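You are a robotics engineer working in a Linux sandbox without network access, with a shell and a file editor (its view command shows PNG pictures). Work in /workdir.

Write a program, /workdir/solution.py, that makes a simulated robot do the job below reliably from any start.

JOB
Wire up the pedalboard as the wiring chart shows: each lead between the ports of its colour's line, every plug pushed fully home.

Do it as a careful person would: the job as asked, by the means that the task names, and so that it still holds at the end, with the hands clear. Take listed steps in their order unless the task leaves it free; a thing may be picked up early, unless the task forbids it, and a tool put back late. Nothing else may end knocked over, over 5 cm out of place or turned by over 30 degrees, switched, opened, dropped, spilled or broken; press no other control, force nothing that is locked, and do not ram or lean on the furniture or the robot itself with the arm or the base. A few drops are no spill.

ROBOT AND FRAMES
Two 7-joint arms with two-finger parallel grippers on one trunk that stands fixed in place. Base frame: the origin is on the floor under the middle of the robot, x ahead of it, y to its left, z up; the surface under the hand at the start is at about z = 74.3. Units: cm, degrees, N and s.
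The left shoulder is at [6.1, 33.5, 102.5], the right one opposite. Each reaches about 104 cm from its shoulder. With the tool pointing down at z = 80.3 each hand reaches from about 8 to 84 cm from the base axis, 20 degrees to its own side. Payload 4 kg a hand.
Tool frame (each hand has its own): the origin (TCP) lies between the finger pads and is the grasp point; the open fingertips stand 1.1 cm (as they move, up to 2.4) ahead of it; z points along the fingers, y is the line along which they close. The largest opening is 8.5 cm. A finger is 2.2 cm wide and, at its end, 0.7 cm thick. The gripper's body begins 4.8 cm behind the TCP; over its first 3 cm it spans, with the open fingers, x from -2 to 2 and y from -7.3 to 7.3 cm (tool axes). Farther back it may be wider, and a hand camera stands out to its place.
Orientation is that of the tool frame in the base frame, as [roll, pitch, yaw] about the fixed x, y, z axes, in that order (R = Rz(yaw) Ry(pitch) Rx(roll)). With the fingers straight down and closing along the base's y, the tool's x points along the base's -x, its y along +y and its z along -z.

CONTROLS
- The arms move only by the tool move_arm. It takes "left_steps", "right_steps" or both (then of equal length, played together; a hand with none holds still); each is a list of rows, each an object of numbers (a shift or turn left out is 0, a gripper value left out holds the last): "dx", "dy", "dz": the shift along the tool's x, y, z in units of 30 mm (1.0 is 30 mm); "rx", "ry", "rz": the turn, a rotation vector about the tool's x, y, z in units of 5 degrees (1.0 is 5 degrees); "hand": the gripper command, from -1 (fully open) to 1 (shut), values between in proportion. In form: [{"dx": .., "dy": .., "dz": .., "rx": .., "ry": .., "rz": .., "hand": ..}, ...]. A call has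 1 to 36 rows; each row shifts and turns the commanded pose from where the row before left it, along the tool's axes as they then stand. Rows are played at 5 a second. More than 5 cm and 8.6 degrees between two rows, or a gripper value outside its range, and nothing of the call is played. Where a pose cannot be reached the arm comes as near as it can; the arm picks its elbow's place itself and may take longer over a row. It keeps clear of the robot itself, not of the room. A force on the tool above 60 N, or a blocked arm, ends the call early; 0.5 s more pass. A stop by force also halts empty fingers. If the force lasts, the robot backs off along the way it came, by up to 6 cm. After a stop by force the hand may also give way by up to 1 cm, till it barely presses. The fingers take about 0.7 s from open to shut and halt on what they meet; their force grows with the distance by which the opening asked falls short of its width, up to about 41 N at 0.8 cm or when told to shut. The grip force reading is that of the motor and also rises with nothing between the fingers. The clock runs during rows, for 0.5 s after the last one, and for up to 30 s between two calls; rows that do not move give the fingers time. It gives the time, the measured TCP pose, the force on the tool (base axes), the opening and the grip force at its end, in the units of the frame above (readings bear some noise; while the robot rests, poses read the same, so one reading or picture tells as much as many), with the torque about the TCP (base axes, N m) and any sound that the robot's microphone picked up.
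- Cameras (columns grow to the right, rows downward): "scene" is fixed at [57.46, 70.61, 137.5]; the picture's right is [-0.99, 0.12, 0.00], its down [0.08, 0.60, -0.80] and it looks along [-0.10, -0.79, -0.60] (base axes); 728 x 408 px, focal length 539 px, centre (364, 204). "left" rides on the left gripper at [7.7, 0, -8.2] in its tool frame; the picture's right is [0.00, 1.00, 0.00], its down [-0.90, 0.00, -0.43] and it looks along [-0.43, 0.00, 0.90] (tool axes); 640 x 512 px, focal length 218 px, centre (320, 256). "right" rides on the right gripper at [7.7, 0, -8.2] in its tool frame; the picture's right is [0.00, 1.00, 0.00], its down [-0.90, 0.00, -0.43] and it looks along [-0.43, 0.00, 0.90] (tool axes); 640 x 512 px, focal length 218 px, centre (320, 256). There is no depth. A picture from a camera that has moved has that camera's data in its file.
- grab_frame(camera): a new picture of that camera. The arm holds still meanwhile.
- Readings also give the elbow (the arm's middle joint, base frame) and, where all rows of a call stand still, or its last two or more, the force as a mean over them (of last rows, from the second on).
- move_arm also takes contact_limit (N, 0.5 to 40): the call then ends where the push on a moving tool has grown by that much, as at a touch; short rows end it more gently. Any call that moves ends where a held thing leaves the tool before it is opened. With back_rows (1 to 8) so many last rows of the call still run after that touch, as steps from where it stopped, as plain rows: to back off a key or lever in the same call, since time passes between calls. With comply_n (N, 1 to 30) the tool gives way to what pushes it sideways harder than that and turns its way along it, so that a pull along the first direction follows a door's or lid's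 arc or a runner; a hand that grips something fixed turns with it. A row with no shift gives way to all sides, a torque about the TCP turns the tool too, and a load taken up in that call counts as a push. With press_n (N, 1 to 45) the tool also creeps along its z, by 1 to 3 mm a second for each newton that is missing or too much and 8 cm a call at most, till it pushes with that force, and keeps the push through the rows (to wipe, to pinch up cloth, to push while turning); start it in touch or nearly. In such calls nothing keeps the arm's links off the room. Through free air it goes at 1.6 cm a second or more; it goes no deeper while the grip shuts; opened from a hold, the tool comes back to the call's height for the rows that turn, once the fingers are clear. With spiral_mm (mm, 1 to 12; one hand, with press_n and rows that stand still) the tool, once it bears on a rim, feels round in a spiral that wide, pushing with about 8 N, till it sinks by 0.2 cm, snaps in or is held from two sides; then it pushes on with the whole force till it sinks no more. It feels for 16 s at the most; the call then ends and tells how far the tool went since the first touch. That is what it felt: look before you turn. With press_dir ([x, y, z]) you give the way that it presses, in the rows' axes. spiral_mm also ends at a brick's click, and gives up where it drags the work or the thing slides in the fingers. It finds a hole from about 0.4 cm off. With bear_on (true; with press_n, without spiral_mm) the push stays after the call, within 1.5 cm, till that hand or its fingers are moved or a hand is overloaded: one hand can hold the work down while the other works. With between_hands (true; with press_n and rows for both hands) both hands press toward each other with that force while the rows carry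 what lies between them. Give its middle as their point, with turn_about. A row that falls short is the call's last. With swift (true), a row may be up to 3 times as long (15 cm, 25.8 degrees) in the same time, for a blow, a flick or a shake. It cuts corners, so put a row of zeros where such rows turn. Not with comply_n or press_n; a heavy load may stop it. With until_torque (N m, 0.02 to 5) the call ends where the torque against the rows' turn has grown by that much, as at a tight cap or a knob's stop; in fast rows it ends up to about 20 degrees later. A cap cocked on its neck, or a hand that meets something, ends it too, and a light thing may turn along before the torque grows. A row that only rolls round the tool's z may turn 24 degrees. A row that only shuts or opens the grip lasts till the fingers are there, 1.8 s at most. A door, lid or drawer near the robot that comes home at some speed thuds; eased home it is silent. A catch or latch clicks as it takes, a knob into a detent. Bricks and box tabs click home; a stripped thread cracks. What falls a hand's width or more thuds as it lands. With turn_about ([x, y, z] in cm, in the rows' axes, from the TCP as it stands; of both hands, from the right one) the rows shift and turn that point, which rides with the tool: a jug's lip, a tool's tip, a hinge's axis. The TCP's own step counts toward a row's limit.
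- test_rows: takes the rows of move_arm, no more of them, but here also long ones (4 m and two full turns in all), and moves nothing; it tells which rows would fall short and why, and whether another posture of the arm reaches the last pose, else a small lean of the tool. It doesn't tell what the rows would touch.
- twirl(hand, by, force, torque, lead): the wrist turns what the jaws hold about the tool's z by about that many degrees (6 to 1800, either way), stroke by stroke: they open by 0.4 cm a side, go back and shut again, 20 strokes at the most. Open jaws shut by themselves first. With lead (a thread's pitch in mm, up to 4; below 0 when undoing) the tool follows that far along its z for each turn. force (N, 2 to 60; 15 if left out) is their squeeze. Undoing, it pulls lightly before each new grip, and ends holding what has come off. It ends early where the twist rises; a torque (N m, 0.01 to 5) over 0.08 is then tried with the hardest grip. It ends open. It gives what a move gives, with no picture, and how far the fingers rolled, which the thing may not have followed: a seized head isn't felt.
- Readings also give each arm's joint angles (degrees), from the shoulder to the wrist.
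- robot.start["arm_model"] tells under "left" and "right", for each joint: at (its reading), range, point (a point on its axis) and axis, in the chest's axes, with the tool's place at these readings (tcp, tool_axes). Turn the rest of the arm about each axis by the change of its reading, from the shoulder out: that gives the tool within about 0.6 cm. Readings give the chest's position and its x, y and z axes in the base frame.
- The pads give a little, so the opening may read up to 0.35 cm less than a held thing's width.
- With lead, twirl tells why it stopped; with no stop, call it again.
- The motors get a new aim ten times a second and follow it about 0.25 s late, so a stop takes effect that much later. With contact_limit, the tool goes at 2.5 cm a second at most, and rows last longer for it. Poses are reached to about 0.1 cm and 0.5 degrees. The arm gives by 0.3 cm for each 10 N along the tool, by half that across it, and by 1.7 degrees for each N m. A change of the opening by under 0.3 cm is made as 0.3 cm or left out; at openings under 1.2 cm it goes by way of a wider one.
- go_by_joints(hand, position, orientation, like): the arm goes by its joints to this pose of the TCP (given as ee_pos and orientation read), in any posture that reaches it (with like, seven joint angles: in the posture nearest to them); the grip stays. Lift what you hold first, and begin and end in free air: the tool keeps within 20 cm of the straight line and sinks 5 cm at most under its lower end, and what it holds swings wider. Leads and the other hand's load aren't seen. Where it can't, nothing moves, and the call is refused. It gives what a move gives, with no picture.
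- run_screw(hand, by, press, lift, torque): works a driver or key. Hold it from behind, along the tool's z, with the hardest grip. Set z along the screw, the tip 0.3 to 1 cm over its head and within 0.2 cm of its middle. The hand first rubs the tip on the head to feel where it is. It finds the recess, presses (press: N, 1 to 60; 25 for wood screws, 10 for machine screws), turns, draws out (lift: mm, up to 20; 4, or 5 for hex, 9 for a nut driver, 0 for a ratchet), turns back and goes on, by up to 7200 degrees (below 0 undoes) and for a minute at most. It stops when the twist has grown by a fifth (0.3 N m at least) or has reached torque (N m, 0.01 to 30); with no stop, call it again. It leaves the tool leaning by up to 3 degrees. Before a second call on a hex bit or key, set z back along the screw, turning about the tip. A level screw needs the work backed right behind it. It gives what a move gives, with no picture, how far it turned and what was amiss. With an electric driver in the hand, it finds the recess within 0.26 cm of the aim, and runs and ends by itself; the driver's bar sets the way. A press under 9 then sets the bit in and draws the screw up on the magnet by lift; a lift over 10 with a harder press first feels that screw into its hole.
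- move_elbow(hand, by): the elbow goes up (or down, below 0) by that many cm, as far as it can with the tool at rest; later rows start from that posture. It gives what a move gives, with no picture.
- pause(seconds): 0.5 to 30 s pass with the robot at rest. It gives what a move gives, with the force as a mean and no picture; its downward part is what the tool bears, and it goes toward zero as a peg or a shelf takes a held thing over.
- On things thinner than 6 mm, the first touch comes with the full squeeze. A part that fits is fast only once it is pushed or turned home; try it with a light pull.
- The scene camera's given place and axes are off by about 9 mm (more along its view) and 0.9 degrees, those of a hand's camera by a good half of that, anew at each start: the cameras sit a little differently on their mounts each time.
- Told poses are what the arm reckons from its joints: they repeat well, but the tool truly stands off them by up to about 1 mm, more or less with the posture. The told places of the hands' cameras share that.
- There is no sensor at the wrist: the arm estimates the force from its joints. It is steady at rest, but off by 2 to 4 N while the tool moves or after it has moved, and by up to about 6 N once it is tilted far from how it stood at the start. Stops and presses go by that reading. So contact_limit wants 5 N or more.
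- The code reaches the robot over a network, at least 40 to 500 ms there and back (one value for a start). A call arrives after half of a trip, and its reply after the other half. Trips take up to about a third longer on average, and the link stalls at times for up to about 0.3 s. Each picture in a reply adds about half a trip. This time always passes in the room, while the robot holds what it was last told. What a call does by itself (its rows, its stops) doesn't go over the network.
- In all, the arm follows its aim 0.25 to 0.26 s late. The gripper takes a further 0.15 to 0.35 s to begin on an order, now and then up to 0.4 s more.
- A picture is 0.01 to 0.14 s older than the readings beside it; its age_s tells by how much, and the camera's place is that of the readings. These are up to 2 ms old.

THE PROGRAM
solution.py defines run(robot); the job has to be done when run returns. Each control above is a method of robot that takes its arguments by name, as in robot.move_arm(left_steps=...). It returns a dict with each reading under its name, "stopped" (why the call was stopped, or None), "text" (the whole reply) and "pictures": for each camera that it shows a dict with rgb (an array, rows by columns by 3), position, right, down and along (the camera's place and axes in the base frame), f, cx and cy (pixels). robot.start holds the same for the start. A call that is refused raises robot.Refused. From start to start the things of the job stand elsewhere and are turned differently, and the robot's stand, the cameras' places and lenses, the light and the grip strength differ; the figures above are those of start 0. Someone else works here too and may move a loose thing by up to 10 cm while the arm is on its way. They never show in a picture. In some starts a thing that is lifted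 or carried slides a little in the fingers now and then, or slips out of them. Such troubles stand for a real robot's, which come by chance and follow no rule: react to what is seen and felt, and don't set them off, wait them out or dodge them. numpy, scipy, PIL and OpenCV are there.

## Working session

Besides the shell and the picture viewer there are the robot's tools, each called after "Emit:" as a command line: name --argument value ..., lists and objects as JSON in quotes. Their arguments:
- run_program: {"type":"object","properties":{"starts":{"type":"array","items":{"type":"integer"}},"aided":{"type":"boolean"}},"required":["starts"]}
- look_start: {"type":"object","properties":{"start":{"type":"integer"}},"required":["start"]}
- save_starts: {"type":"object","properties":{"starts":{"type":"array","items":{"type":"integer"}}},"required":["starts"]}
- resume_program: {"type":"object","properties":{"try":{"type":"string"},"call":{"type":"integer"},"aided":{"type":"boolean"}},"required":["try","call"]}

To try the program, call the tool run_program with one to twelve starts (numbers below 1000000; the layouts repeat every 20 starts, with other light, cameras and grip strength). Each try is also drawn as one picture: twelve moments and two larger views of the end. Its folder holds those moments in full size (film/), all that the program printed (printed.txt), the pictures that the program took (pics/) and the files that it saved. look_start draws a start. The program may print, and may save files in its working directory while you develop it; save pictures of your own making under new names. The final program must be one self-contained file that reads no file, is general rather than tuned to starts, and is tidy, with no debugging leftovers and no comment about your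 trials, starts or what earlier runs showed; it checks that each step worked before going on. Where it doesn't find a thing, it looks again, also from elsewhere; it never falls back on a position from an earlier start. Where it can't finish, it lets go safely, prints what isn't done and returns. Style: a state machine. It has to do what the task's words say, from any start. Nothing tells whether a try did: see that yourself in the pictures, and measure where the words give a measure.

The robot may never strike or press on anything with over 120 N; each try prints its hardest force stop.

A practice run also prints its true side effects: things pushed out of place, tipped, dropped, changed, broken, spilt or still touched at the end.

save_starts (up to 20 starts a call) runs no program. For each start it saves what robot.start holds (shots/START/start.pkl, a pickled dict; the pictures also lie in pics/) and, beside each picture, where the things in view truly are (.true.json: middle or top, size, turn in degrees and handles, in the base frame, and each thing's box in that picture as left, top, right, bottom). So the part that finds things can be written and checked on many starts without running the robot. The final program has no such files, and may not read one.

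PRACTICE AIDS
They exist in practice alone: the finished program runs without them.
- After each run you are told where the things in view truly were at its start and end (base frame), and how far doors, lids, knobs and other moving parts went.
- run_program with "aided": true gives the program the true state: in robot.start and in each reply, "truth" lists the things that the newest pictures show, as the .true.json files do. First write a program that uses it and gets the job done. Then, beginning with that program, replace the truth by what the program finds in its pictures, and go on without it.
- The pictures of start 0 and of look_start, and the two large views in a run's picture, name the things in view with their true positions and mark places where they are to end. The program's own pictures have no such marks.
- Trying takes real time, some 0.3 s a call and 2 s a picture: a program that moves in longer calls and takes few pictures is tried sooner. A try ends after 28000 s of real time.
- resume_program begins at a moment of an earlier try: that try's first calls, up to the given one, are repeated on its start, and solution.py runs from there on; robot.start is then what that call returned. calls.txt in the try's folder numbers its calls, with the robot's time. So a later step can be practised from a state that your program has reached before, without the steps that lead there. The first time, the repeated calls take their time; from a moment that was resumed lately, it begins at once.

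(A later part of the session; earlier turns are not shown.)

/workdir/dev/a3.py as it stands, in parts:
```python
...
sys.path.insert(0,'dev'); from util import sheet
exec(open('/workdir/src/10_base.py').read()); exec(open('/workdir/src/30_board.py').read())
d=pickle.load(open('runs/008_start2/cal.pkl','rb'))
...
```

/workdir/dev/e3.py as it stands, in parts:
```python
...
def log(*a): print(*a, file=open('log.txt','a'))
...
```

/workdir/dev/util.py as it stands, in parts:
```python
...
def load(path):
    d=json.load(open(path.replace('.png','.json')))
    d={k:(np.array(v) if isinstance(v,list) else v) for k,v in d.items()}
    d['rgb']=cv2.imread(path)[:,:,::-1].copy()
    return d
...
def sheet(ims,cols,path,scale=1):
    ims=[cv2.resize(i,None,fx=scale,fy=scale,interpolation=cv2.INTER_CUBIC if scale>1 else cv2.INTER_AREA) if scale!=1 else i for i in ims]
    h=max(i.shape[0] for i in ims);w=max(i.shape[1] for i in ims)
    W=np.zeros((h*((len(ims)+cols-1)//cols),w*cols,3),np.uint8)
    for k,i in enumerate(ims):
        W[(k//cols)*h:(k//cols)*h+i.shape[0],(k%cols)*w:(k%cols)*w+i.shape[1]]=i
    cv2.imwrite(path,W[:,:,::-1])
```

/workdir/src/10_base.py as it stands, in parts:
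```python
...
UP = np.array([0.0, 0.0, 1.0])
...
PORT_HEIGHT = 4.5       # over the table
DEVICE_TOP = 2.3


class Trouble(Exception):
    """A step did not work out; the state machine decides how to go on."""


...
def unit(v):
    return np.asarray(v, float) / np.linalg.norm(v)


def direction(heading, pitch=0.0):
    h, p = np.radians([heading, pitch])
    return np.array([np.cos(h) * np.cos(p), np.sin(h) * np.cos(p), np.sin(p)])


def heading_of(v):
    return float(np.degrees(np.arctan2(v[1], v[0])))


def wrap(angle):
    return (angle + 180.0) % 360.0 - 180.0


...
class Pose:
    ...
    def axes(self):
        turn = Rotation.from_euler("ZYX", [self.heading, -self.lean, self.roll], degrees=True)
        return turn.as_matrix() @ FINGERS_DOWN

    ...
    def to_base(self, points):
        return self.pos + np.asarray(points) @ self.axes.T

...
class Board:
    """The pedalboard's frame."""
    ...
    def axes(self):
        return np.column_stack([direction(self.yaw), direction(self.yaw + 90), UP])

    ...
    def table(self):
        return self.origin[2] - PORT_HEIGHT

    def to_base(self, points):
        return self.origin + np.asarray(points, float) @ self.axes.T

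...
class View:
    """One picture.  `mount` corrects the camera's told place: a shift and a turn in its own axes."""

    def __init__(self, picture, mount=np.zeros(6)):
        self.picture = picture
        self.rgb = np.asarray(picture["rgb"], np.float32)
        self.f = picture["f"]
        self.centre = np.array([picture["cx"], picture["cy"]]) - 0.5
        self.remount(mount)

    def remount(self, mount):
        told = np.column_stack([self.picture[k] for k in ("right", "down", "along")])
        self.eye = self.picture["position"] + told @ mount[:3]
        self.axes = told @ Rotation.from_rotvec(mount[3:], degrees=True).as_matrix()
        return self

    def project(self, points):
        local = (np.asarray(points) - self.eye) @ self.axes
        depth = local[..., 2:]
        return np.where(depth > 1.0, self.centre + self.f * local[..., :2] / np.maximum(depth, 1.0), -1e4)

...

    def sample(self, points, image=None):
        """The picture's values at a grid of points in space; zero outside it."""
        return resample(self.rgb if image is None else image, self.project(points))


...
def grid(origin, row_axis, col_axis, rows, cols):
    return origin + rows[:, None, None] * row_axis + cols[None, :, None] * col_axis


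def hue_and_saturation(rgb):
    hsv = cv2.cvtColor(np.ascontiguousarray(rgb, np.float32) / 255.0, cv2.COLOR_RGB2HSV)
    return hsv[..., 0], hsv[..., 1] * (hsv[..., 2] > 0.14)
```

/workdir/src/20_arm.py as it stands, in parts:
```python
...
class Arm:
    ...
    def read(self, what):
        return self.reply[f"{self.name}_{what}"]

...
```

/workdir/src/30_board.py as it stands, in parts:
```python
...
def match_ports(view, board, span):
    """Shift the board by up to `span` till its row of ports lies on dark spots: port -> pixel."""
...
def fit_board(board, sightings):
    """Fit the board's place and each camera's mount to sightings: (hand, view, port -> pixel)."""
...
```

View /tmp/m0.png

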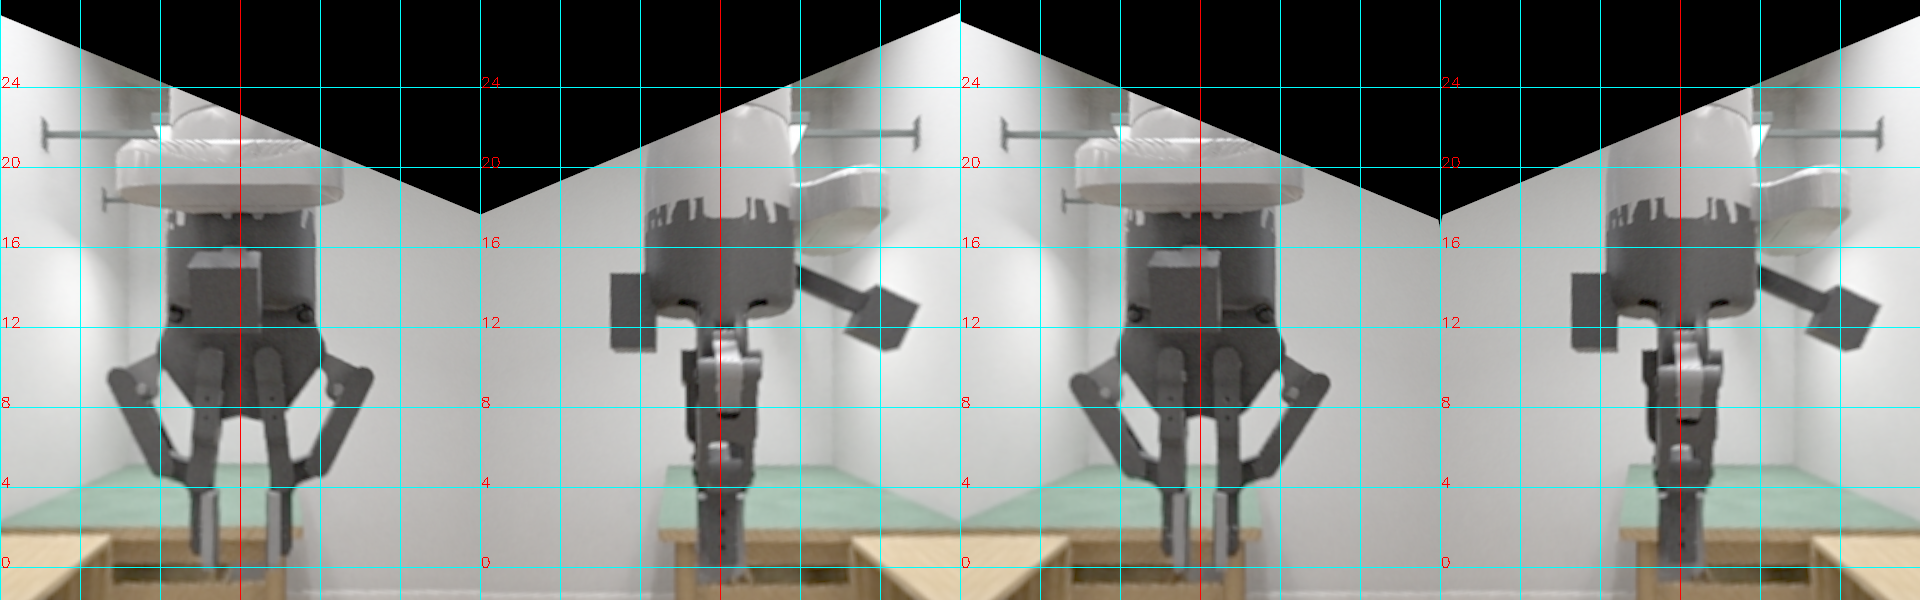

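```bash
cd /workdir; cat > dev/lib.py <<'E'
import sys,pickle,glob,time,os
sys.path.insert(0,'/workdir/dev'); from util import sheet
for f in sorted(glob.glob('/workdir/src/*.py')): exec(compile(open(f).read(),f,'exec'))
np.set_printoptions(precision=2,suppress=True,linewidth=200)
def calib(k):
    d=pickle.load(open(f'/workdir/runs/008_start{k}/cal.pkl','rb')); c=f'/tmp/cal{k}.pkl'
    if not os.path.exists(c):
        board=Board(*d['board']); S=[]
        for e in d['data']:
            if e['tag']=='cal':
                v=View(e['pic']); m=match_ports(v,board,2.5)
                if m: S.append((e['hand'],v,m))
        b,m,res=fit_board(board,S); pickle.dump((b.origin,b.yaw,m),open(c,'wb'))
    o,y,m=pickle.load(open(c,'rb'))
    for e in d['data']: e['view']=View(e['pic'],m[e['hand']])
    return Board(o,y),d['data']
KS=[0,2,4,5,7,9,11,14,16,17]
E
cat > dev/a4.py <<'E'
exec(open('/workdir/dev/lib.py').read())
ims=[]
for k in KS:
    b,D=calib(k); print(k,b)
    v=D[0]['view']
    im=v.sample(grid(b.to_base([0,0,-4.1]),b.axes[:,0],b.axes[:,1],np.arange(3,-33,-0.11),np.arange(33,-40,-0.11))).astype(np.uint8)
    cv2.putText(im,str(k),(5,25),0,.8,(255,255,0),2); ims.append(im)
sheet(ims,3,'/tmp/m0.png')
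E
python dev/a4.py
```

```text
0 Board(origin=array([54.77, -0.98, 78.51]), yaw=np.float64(0.009468360252707253))
2 Board(origin=array([69.69, 13.95, 78.49]), yaw=np.float64(-0.044128946446798434))
4 Board(origin=array([54.7 , -0.97, 78.56]), yaw=np.float64(0.13724538498419303))
5 Board(origin=array([64.74,  8.95, 78.51]), yaw=np.float64(0.05171879265755153))
7 Board(origin=array([64.72, -6.01, 78.53]), yaw=np.float64(-0.0601240250110231))
9 Board(origin=array([54.77, 14.02, 78.55]), yaw=np.float64(0.09363652932373956))
11 Board(origin=array([59.74,  9.11, 78.51]), yaw=np.float64(0.09149524817428878))
14 Board(origin=array([49.73, -1.01, 78.46]), yaw=np.float64(-0.15672377663285397))
16 Board(origin=array([59.73,  9.05, 78.53]), yaw=np.float64(0.03639109766659665))
17 Board(origin=array([69.71, -1.01, 78.49]), yaw=np.float64(-0.05439739306691527))
```

View /tmp/m0.png

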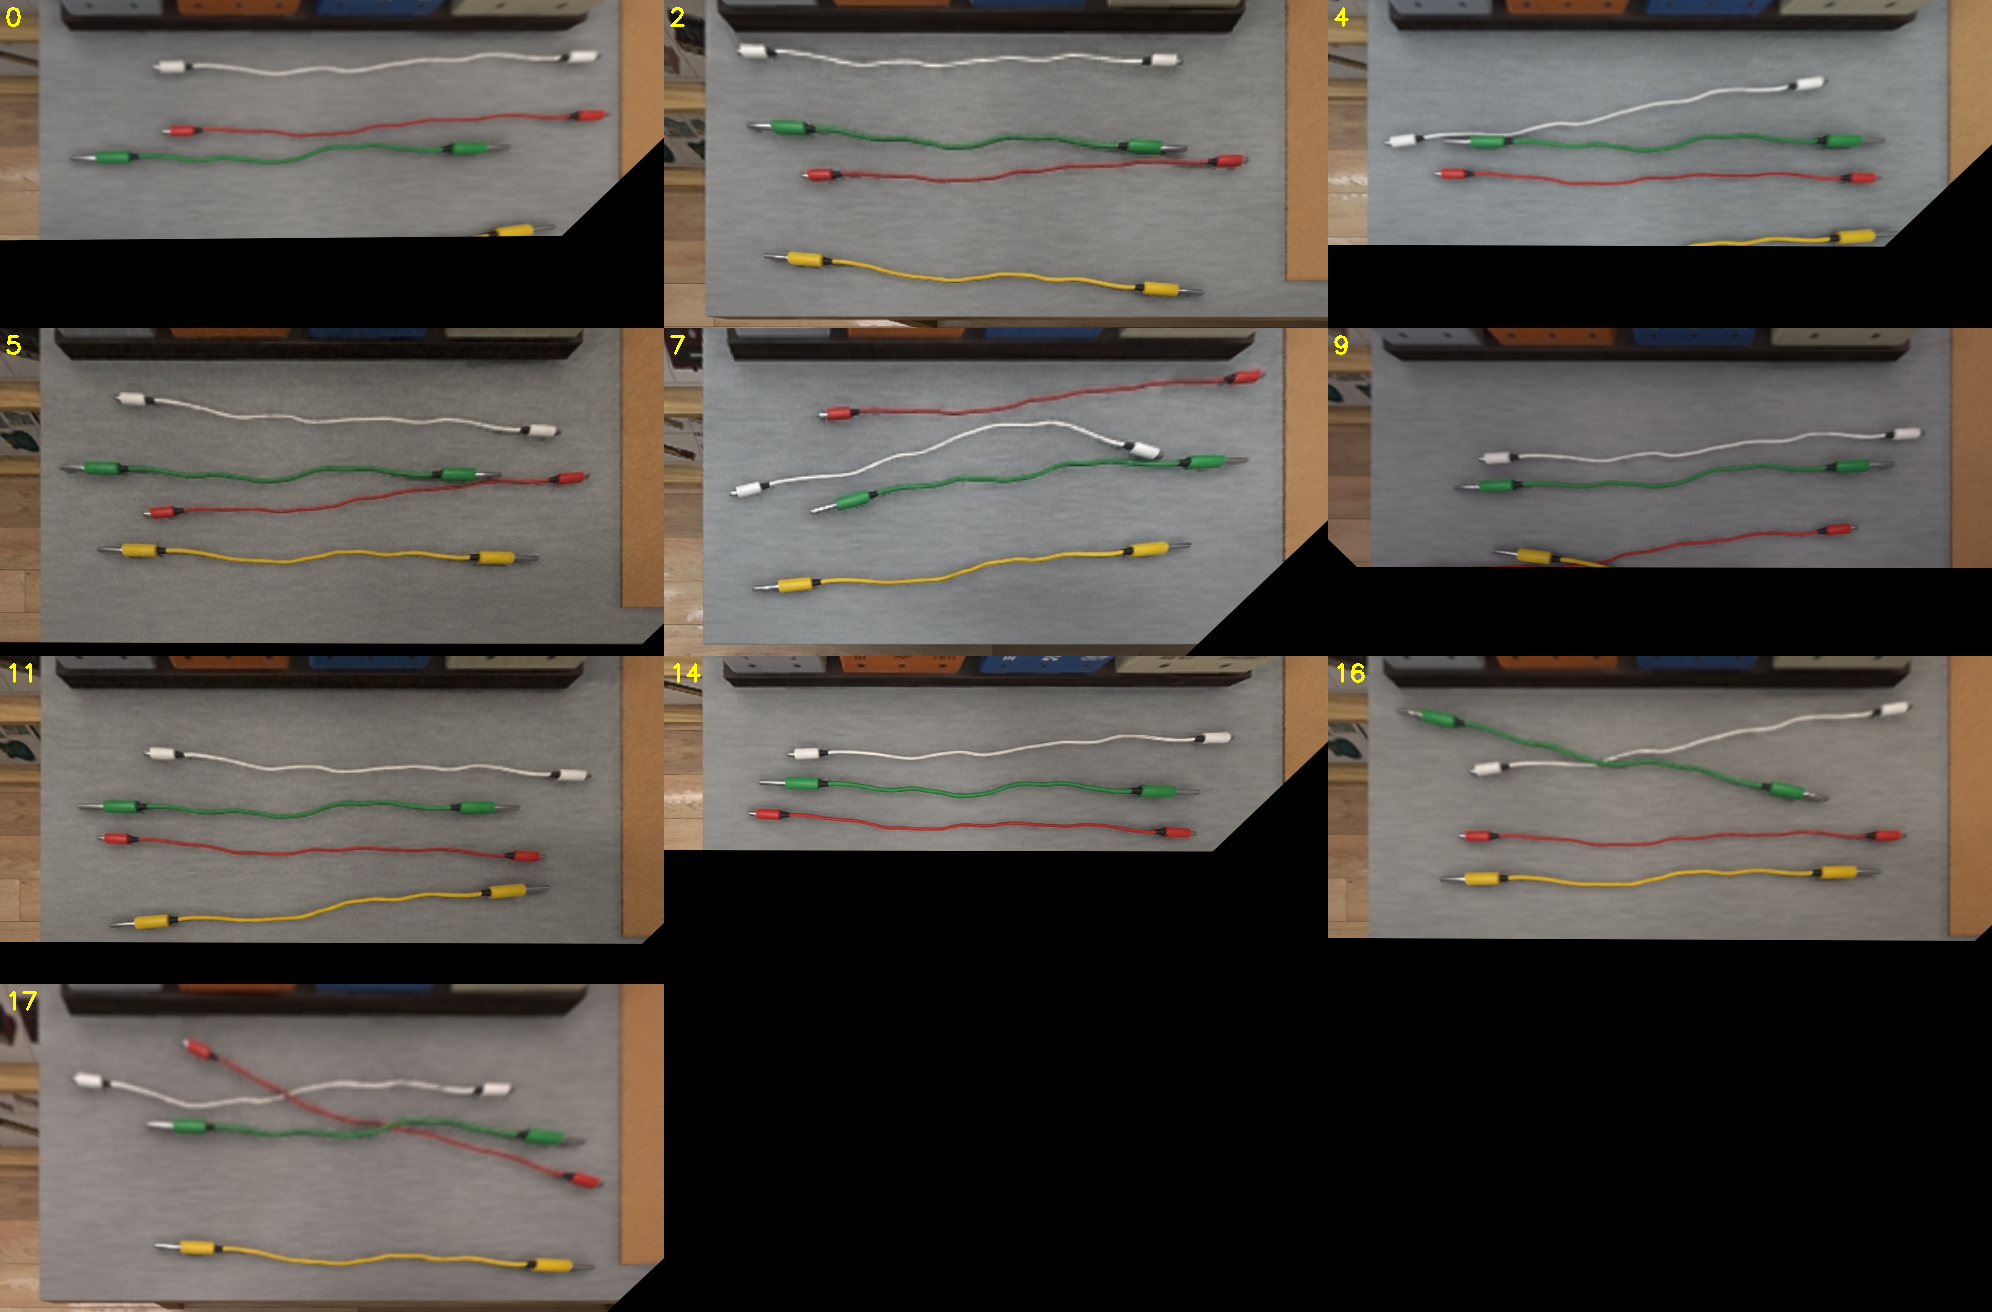

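```bash
cd /workdir; cat >> dev/lib.py <<'E'
def true_plugs(truth):
    out=[]
    leads={t['name'].split()[0]:t for t in truth if 'lead' in t['name']}
    for t in truth:
        if not t['name'].endswith('plug'): continue
        c=t['name'].split()[0]; ctr=np.array(t['centre'])
        if c not in leads: continue
        ends=np.array(leads[c]['corners']); half=t['size'][2]/2
        e=ends[np.argmin(np.abs(np.linalg.norm(ends-ctr,axis=1)-half))]
        out.append((c,ctr,unit(ctr-e)))
    return out
E
cat > dev/a5.py <<'E'
exec(open('/workdir/dev/lib.py').read())
L={c:[] for c in ('red','white','yellow','green')}
for k in KS:
    b,D=calib(k); P=true_plugs(D[0]['truth'])
    for e in D:
        v=e['view']
        for c,ctr,ax in P:
            px=v.project(ctr); d=ctr-v.eye
            if 40<px[0]<600 and 30<px[1]<290: L[c].append((np.linalg.norm(d)+25*abs(unit(d)@ax),k,v,ctr,ax))
ims=[]
for j in range(5):
  for c in L:
    l=sorted(L[c],key=lambda t:t[0]); seen=set(); l=[t for t in l if not (t[1] in seen or seen.add(t[1]))]
    _,k,v,ctr,ax=l[j]; d=unit(ctr-v.eye); s=unit(np.cross(ax,d))
    im=v.sample(grid(ctr,s,ax,np.arange(-1.5,1.5,0.02),np.arange(-4.5,4.5,0.02))).astype(np.uint8)
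    for a in range(-4,5): cv2.line(im,(225+50*a,0),(225+50*a,25),(0,255,255),1); cv2.line(im,(225+50*a,125),(225+50*a,150),(0,255,255),1)
    cv2.putText(im,'%d cos%.2f d%.0f'%(k,d@ax,np.linalg.norm(ctr-v.eye)),(5,20),0,.5,(255,255,0),1); ims.append(im)
sheet(ims,4,'/tmp/m0.png')
E
python dev/a5.py
```

```text
(no output)
```

View /tmp/m0.png

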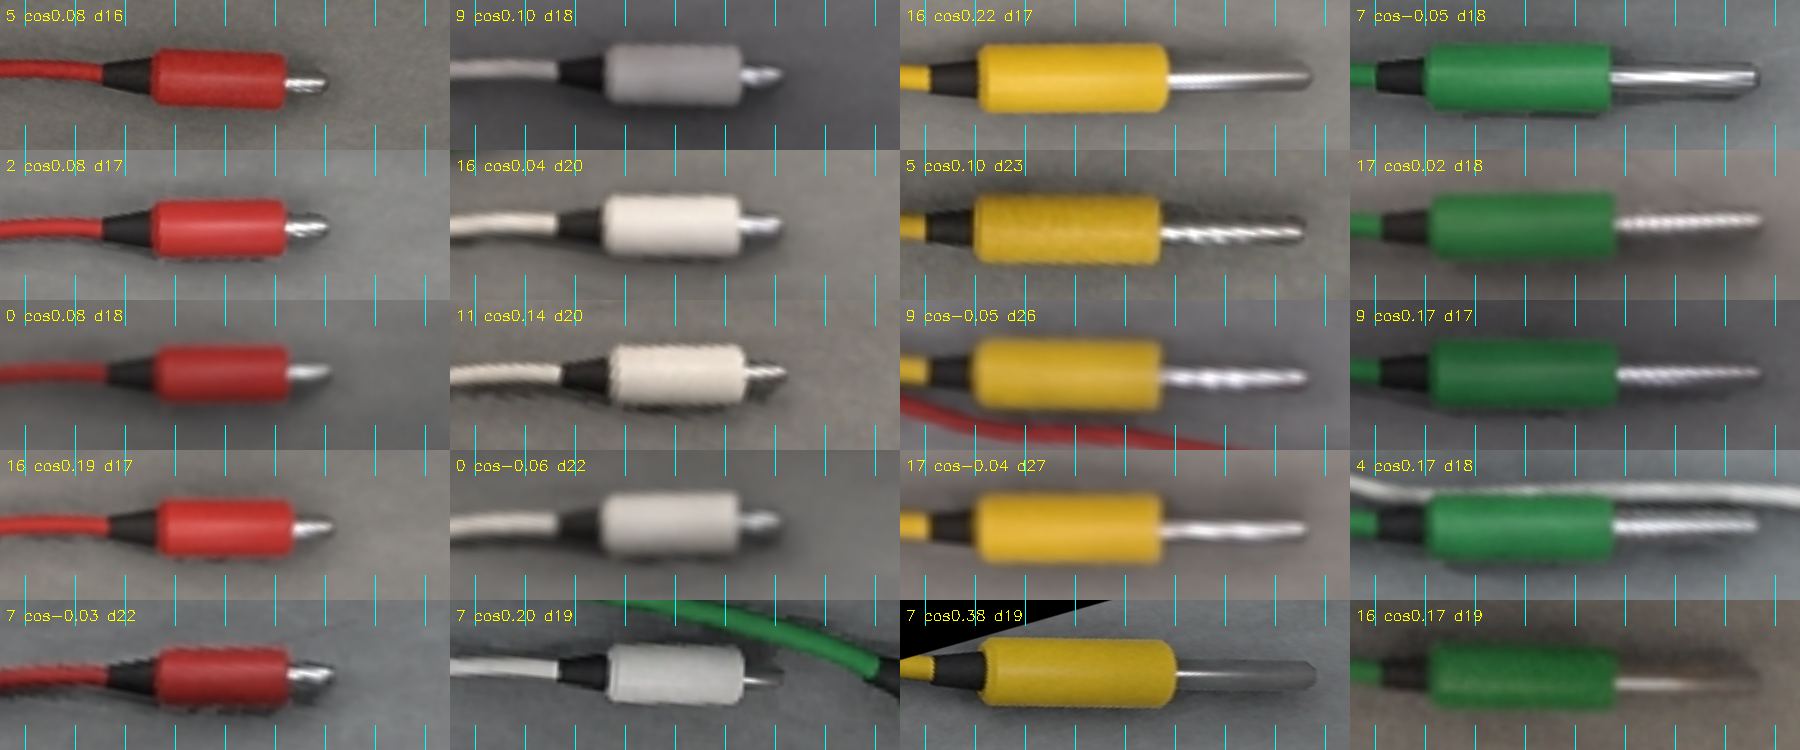

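```bash
cd /workdir; python - <<'E'
import re
s=open('src/10_base.py').read()
s=s.replace('''    """One picture.  `mount` corrects the camera's told place: a shift and a turn in its own axes."""

    def __init__(self, picture, mount=np.zeros(6)):
        self.picture = picture
        self.rgb = np.asarray(picture["rgb"], np.float32)
''','''    """One picture.  `mount` corrects the camera's told place: a shift and a turn in its own axes.
    `grey` is the colour in which this camera shows the table."""

    def __init__(self, picture, mount=np.zeros(6), grey=TABLE_GREY):
        self.picture, self.masks = picture, {}
        self.rgb = np.asarray(picture["rgb"], np.float32) * np.float32(TABLE_GREY / grey)
''')
s=s.replace('''    def sample(self, points, image=None):''','''    def shows(self, points):
        """Whether the points lie in the part of the picture that the fingers leave free."""
        pixels = self.project(points)
        return ((pixels > 3.0) & (pixels < self.centre * [2.0, 1.04] - 3.0)).all(axis=-1)

    def mask(self, colour):
        """How much each pixel looks like a lead of this colour: about 0 on the table, 1 on the lead."""
        if colour not in self.masks:
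            top, low = self.rgb.max(axis=2), self.rgb.min(axis=2)
            saturation = (top - low) / (top + 20.0)
            if colour == "black":
                mask = np.clip((0.75 - top / TABLE_GREY) / 0.35, 0.0, 1.0)
            elif colour == "white":
                mask = np.log((low + 5.0) / (TABLE_GREY + 5.0)) / 0.4 - np.clip(saturation - 0.12, 0.0, None) * 6.0
                mask = np.clip(mask, -1.0, 1.5)
            else:
                hue, width = HUES[colour]
                off = np.abs(wrap(hue_and_saturation(self.rgb)[0] - hue))
                mask = np.clip((saturation - 0.1) / 0.45, 0.0, 1.0) * np.clip((width - off) / 6.0, 0.0, 1.0)
            self.masks[colour] = mask.astype(np.float32)
        return self.masks[colour]

    def sample(self, points, image=None):''')
s=s.replace('''DEVICE_TOP = 2.3
''','''DEVICE_TOP = 2.3

TABLE_GREY = 130.0      # pictures are balanced so that the table has this level
HUES = {"red": (-2.0, 16.0), "yellow": (50.0, 16.0), "green": (135.0, 40.0)}    # middle and half width
COLOURS = (*HUES, "white")
''')
open('src/10_base.py','w').write(s)
E
cat > src/40_leads.py <<'E'


# ---------------------------------------------------------------- finding the plugs

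@dataclass(frozen=True)
class Kind:
    """The measures of one kind of lead."""
    radius: float       # of a plug's body
    body: float         # its length
    pin: float
    cord: float         # radius
    length: float       # of the cord
    hold: float         # how far behind the body's front the pads' middle belongs


JACK = Kind(radius=0.65, body=3.7, pin=3.0, cord=0.28, length=33.0, hold=2.3)
BARREL = Kind(radius=0.55, body=2.65, pin=0.9, cord=0.19, length=40.0, hold=1.6)
BOOT = 0.95             # the black sleeve between body and cord


@dataclass(frozen=True)
class Plug:
    colour: str
    kind: Kind
    front: np.ndarray   # where the pin leaves the body
    axis: np.ndarray
    score: float = 0.0

    def point(self, behind):
        return self.front - np.multiply.outer(behind, self.axis)

    @property
    def middle(self):
        return self.point(self.kind.body / 2.0)

    @property
    def tail(self):
        return self.point(self.kind.body + BOOT)


def table_grey(view, board):
    points = board.to_base(grid(-PORT_HEIGHT * UP, np.eye(3)[0], np.eye(3)[1],
                                np.arange(-28.0, -4.0), np.arange(-28.0, 24.0)))
    return np.median(view.sample(points, np.float32(view.picture["rgb"]))[view.shows(points)], axis=0)


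def outline_scores(view, plug, middles, axes, slack):
    """How well each pose of the plug lies on the edges in the picture, give or take `slack`:
    marks up to 1 for its sides, its front, its back, its boot and its filling."""
    kind, half = plug.kind, plug.kind.body / 2.0
    rays = middles - view.eye
    distance = np.linalg.norm(rays, axis=1, keepdims=True)
    across = np.cross(axes, rays / distance)
    sine = np.maximum(np.linalg.norm(across, axis=1, keepdims=True), 0.3)
    slant = (axes * rays).sum(axis=1, keepdims=True) / distance / sine
    wide = np.maximum(slack, distance / view.f)
    long = np.minimum(wide / sine, 0.45)

    def values(along, side, colour=plug.colour):
        along, side = np.broadcast_arrays(along, side)
        points = middles[:, None] + along[..., None] * axes[:, None] + side[..., None] * (across / sine)[:, None]
        return view.sample(points, view.mask(colour))

    def step(inner, outer):
        return np.clip(inner - outer, -0.3, 1.0).mean(axis=1)

    along, sign = np.tile(np.linspace(0.3 - half, half - 0.3, 5), 2), np.repeat([-1.0, 1.0], 5)
    sides = step(values(along, sign * (kind.radius - wide)), values(along, sign * (kind.radius + wide)))
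    edge, side = half + 0.7 * kind.radius * np.abs(slant), np.array([-0.65, 0.65]) * kind.radius
    front = step(values(edge - long, side), values(edge + long, side))
    edge, side = -half + slant * np.where(slant > 0, 0.4, kind.radius), np.array([-0.15, 0.0, 0.15])
    back = step(values(edge + long, side), values(edge - long, side))
    edge = -half - BOOT + 0.25 * slant
    boot = step(values(edge - long, side / 2.0), values(edge + long, side / 2.0))
    boot = (boot + values(edge + 0.35, side / 2.0, "black").mean(axis=1)) / 2.0
    filling = np.clip(values(along, sign * 0.15 + 0.0 * wide) * 1.5 + 0.5 * (plug.colour == "white"), 0.0, 1.0)
    return np.stack([sides, front, back, boot, filling.mean(axis=1)], axis=1)


OUTLINE_WEIGHTS = np.array([0.4, 0.12, 0.18, 0.2, 0.1])


def fit_plug(views, plug, spread, rounds=7, slack=0.3):
    """Move the plug onto its outline in the views.  `spread` gives the room to search in:
    along it, across it, in height (cm), in heading and in pitch (degrees)."""
    random = np.random.default_rng(0)
    frame = np.array([unit(plug.axis * [1, 1, 0]), unit(np.cross(UP, plug.axis)), UP])
    angles = np.array([heading_of(plug.axis), np.degrees(np.arcsin(plug.axis[2]))])

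    def poses(tries):
        return plug.middle + tries[:, :3] @ frame, direction(*(angles + tries[:, 3:]).T).T

    mean, cover = np.zeros(5), np.diag(np.square(spread) + 1e-9)
    for _ in range(rounds):
        tries = mean + random.standard_normal((160, 5)) @ np.linalg.cholesky(cover).T
        tries[0] = mean
        scores = sum(outline_scores(view, plug, *poses(tries), slack) for view in views) @ OUTLINE_WEIGHTS
        best = tries[np.argsort(scores)[-16:]]
        mean, cover, slack = best.mean(axis=0), 1.3 * np.cov(best.T) + 0.15 * cover, 0.7 * slack
    middle, axis = poses(mean[None])
    marks = np.mean([outline_scores(view, plug, middle, axis, 0.18)[0] for view in views], axis=0)
    score = min(marks @ OUTLINE_WEIGHTS, 0.3 + 1.2 * marks[[0, 2, 3, 4]].min())
    return replace(plug, front=middle[0] + axis[0] * plug.kind.body / 2.0, axis=axis[0], score=float(score))


def plug_guesses(view, colour, kind, height, middle, size):
    """Likely poses of level plugs at this height, in a rectangle of the table."""
    cell = 0.15
    points = grid(np.array([*middle[:2], height]), np.eye(3)[0], np.eye(3)[1],
                  *[np.arange(-half, half, cell) for half in size])
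    mask = cv2.GaussianBlur(view.sample(points, view.mask(colour)), (0, 0), 0.8)
    reach = np.hypot(*np.mgrid[-9:10, -9:10]) * cell
    core = cv2.erode(mask, (reach < 0.65 * kind.radius).astype(np.uint8))
    thick = cv2.GaussianBlur(core, (0, 0), 2.5) - np.minimum(ndimage.uniform_filter(mask, 35), 1.0)
    peaks = (thick > 0.12) & (thick == ndimage.maximum_filter(thick, 9)) & view.shows(points)
    places = points[peaks][np.argsort(-thick[peaks])[:14]]
    axes = np.repeat(direction(np.arange(0.0, 360.0, 10.0), np.zeros(36)).T, 9, axis=0)
    shifts = np.tile(np.linspace(-1.2, 1.2, 9), 36)[:, None] * axes
    guesses = []
    for place in places:
        plug = Plug(colour, kind, place, axes[0])
        scores = outline_scores(view, plug, place + shifts, axes, 0.3) @ OUTLINE_WEIGHTS
        k = scores.argmax()
        if scores[k] > 0.4:
            guesses.append(Plug(colour, kind, place + shifts[k] + axes[k] * kind.body / 2.0, axes[k], scores[k]))
    return guesses


def find_plugs(views, colour, kind, table, middle, size):
    """The plugs of one colour that the views agree on, best first."""
    level, found = table + kind.radius, []
    for first in views:
        for guess in plug_guesses(first, colour, kind, level, middle, size):
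            seen = [view for view in views if view.shows(guess.point(np.array([0.0, kind.body + BOOT]))).all()]
            if not seen:
                continue
            lifts = np.arange(0.0, 6.0 if len(seen) > 1 else 0.1, 0.2)
            shifts = np.outer(lifts / (first.eye[2] - level), first.eye - guess.middle)
            axes = np.tile(guess.axis, (len(lifts), 1))
            scores = sum(outline_scores(view, guess, guess.middle + shifts, axes, 0.3) for view in seen)
            guess = replace(guess, front=guess.front + shifts[(scores @ OUTLINE_WEIGHTS - 0.02 * lifts).argmax()])
            if all(np.linalg.norm(guess.middle - other.middle) > 0.5 or other.score < 0.7 for other in found):
                depth = float(len(seen) > 1)
                found.append(fit_plug(seen, guess, [0.25, 0.15, 0.2 * depth, 5.0, 6.0 * depth]))
    plugs = []
    for plug in sorted(found, key=lambda plug: -plug.score):
        if all(np.linalg.norm(plug.middle - other.middle) > 1.0 for other in plugs):
            plugs.append(plug)
    return plugs
E
sed -i 's/np.array(\[np.cos(h) \* np.cos(p), np.sin(h) \* np.cos(p), np.sin(p)\])/np.array([np.cos(h) * np.cos(p), np.sin(h) * np.cos(p), np.sin(p)])/' src/10_base.py
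cat >> dev/lib.py <<'E'
KIND=dict(red=BARREL,white=BARREL,yellow=JACK,green=JACK)
def tplugs(truth): return [Plug(c,KIND[c],ctr+ax*(0.72 if KIND[c] is JACK else 1.25),ax) for c,ctr,ax in true_plugs(truth)]
def perr(p,T):
    t=min([t for t in T if t.colour==p.colour],key=lambda t:np.linalg.norm(t.middle-p.middle),default=None)
    if t is None: return np.full(5,9.)
    d=p.middle-t.middle
    return np.array([d@t.axis,d@unit(np.cross(UP,t.axis)),d[2],wrap(heading_of(p.axis)-heading_of(t.axis)),np.degrees(np.arcsin(p.axis[2])-np.arcsin(t.axis[2]))])
E
cat > dev/a6.py <<'E'
exec(open('/workdir/dev/lib.py').read())
for k in KS:
    b,D=calib(k); T=tplugs(D[0]['truth']+[t for e in D if e['tag']=='table' for t in e['truth']])
    g={}
    for e in D:
        if e['tag']=='table': g[e['hand']]=table_grey(e['view'],b)
    mt=pickle.load(open(f'/tmp/cal{k}.pkl','rb'))[2]
    V=[View(e['pic'],mt[e['hand']],g[e['hand']]) for e in D if e['tag'] in('table','top')]
    t0=time.time(); out=[]
    for c in COLOURS:
        P=find_plugs(V,c,KIND[c],b.table,b.to_base([-17,-6,0]),(17,36))
        out.append(c[0]+': '+' '.join('%.2f%s'%(p.score,'' if np.abs(perr(p,T)[:4]/[.25,.2,.3,8]).max()<1 else '!'+str(np.round(perr(p,T),1) if abs(perr(p,T)[:3]).max()<1.5 else '')) for p in P))
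    print(k,g['left'],g['right'],'%.1fs'%(time.time()-t0),' | '.join(out))
E
python dev/a6.py
```

```text
0 [123.12 120.37 117.  ] [117.49 114.86 110.39] 1.2s r: 0.86 0.82 | y: 0.88 0.84 | g: 0.75 0.75 | w: 1.00 1.00 0.57! 0.48! 0.37! 0.37! 0.34! 0.33! 0.33! 0.32! 0.30! 0.30!
2 [117.57 116.03 112.25] [127.31 128.2  127.37] 1.3s r: 0.89 0.86 | y: 0.92 0.89 | g: 0.76 0.74 | w: 1.00 1.00 0.55! 0.46! 0.42! 0.39! 0.38! 0.32! 0.32! 0.31! 0.30! 0.30! 0.29! 0.28! 0.27! 0.26!
4 [128.17 131.27 131.85] [134.64 140.01 139.86] 1.3s r: 0.95 0.86 | y: 0.96 0.90 | g: 0.77 0.71 | w: 0.99 0.99 0.42! 0.40! 0.39! 0.33! 0.33! 0.33! 0.32! 0.31! 0.31! 0.30! 0.30! 0.30! 0.30! 0.30! 0.28!
5 [119.73 115.53 108.59] [116.7  107.55 101.5 ] 1.2s r: 0.92 0.89 | y: 0.91 0.90 | g: 0.79 0.77 | w: 1.00![-0.3 -0.3  0.6  2.9  0.7] 1.00 0.39! 0.37! 0.34! 0.34! 0.34! 0.33! 0.31! 0.26!
7 [118.75 120.5  120.31] [113.34 115.99 117.08] 1.1s r: 0.88 0.82 | y: 0.94 0.92 | g: 0.80 0.77 | w: 1.00 0.99 0.56! 0.43! 0.38! 0.37! 0.37! 0.36! 0.31! 0.30! 0.29! 0.28!
9 [116.27 112.38 113.8 ] [117.29 112.18 107.89] 1.0s r: 0.95 0.87![-0.5 -0.1  1.3 -0.4 -0. ] | y: 0.98 0.90 | g: 0.78![-0.4 -0.3  1.2  2.9 -6.5] 0.73 0.71 | w: 0.99![-0.7 -0.4  1.1  4.7 -5.4] 0.99![-0.1  0.1  0.3  1.3 -0.1] 0.34! 0.31! 0.29! 0.26!
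11 [117.18 111.55 104.86] [116.75 110.25 104.66] 1.3s r: 0.94 0.91 | y: 0.91 0.90 | g: 0.78 0.78 | w: 1.00 1.00 0.38! 0.37! 0.37! 0.36! 0.35! 0.34! 0.34! 0.34! 0.34! 0.33! 0.30! 0.30!
14 [125.91 122.12 115.4 ] [148.64 152.25 153.08] 1.3s r: 0.94 0.92 | y: 0.93 0.83 | g: 0.79 0.78 | w: 1.00 1.00 0.59! 0.48! 0.43! 0.41! 0.40! 0.39! 0.39! 0.36! 0.35! 0.35! 0.33! 0.33! 0.32! 0.32! 0.31! 0.31! 0.30! 0.28!
16 [135.59 128.78 120.5 ] [118.1  109.5  100.82] 1.6s r: 0.89 0.89 | y: 0.89 0.87 | g: 0.73 0.70 | w: 1.00 0.99 0.32! 0.31! 0.26! 0.26! 0.17!
17 [121.73 114.55 110.29] [114.31 104.75  97.58] 1.2s r: 0.91 0.64 | y: 0.91 0.87 | g: 0.76 0.71 | w: 1.00 0.99 0.40! 0.40! 0.35! 0.35! 0.35! 0.35! 0.29! 0.29! 0.29! 0.29! 0.25!
```

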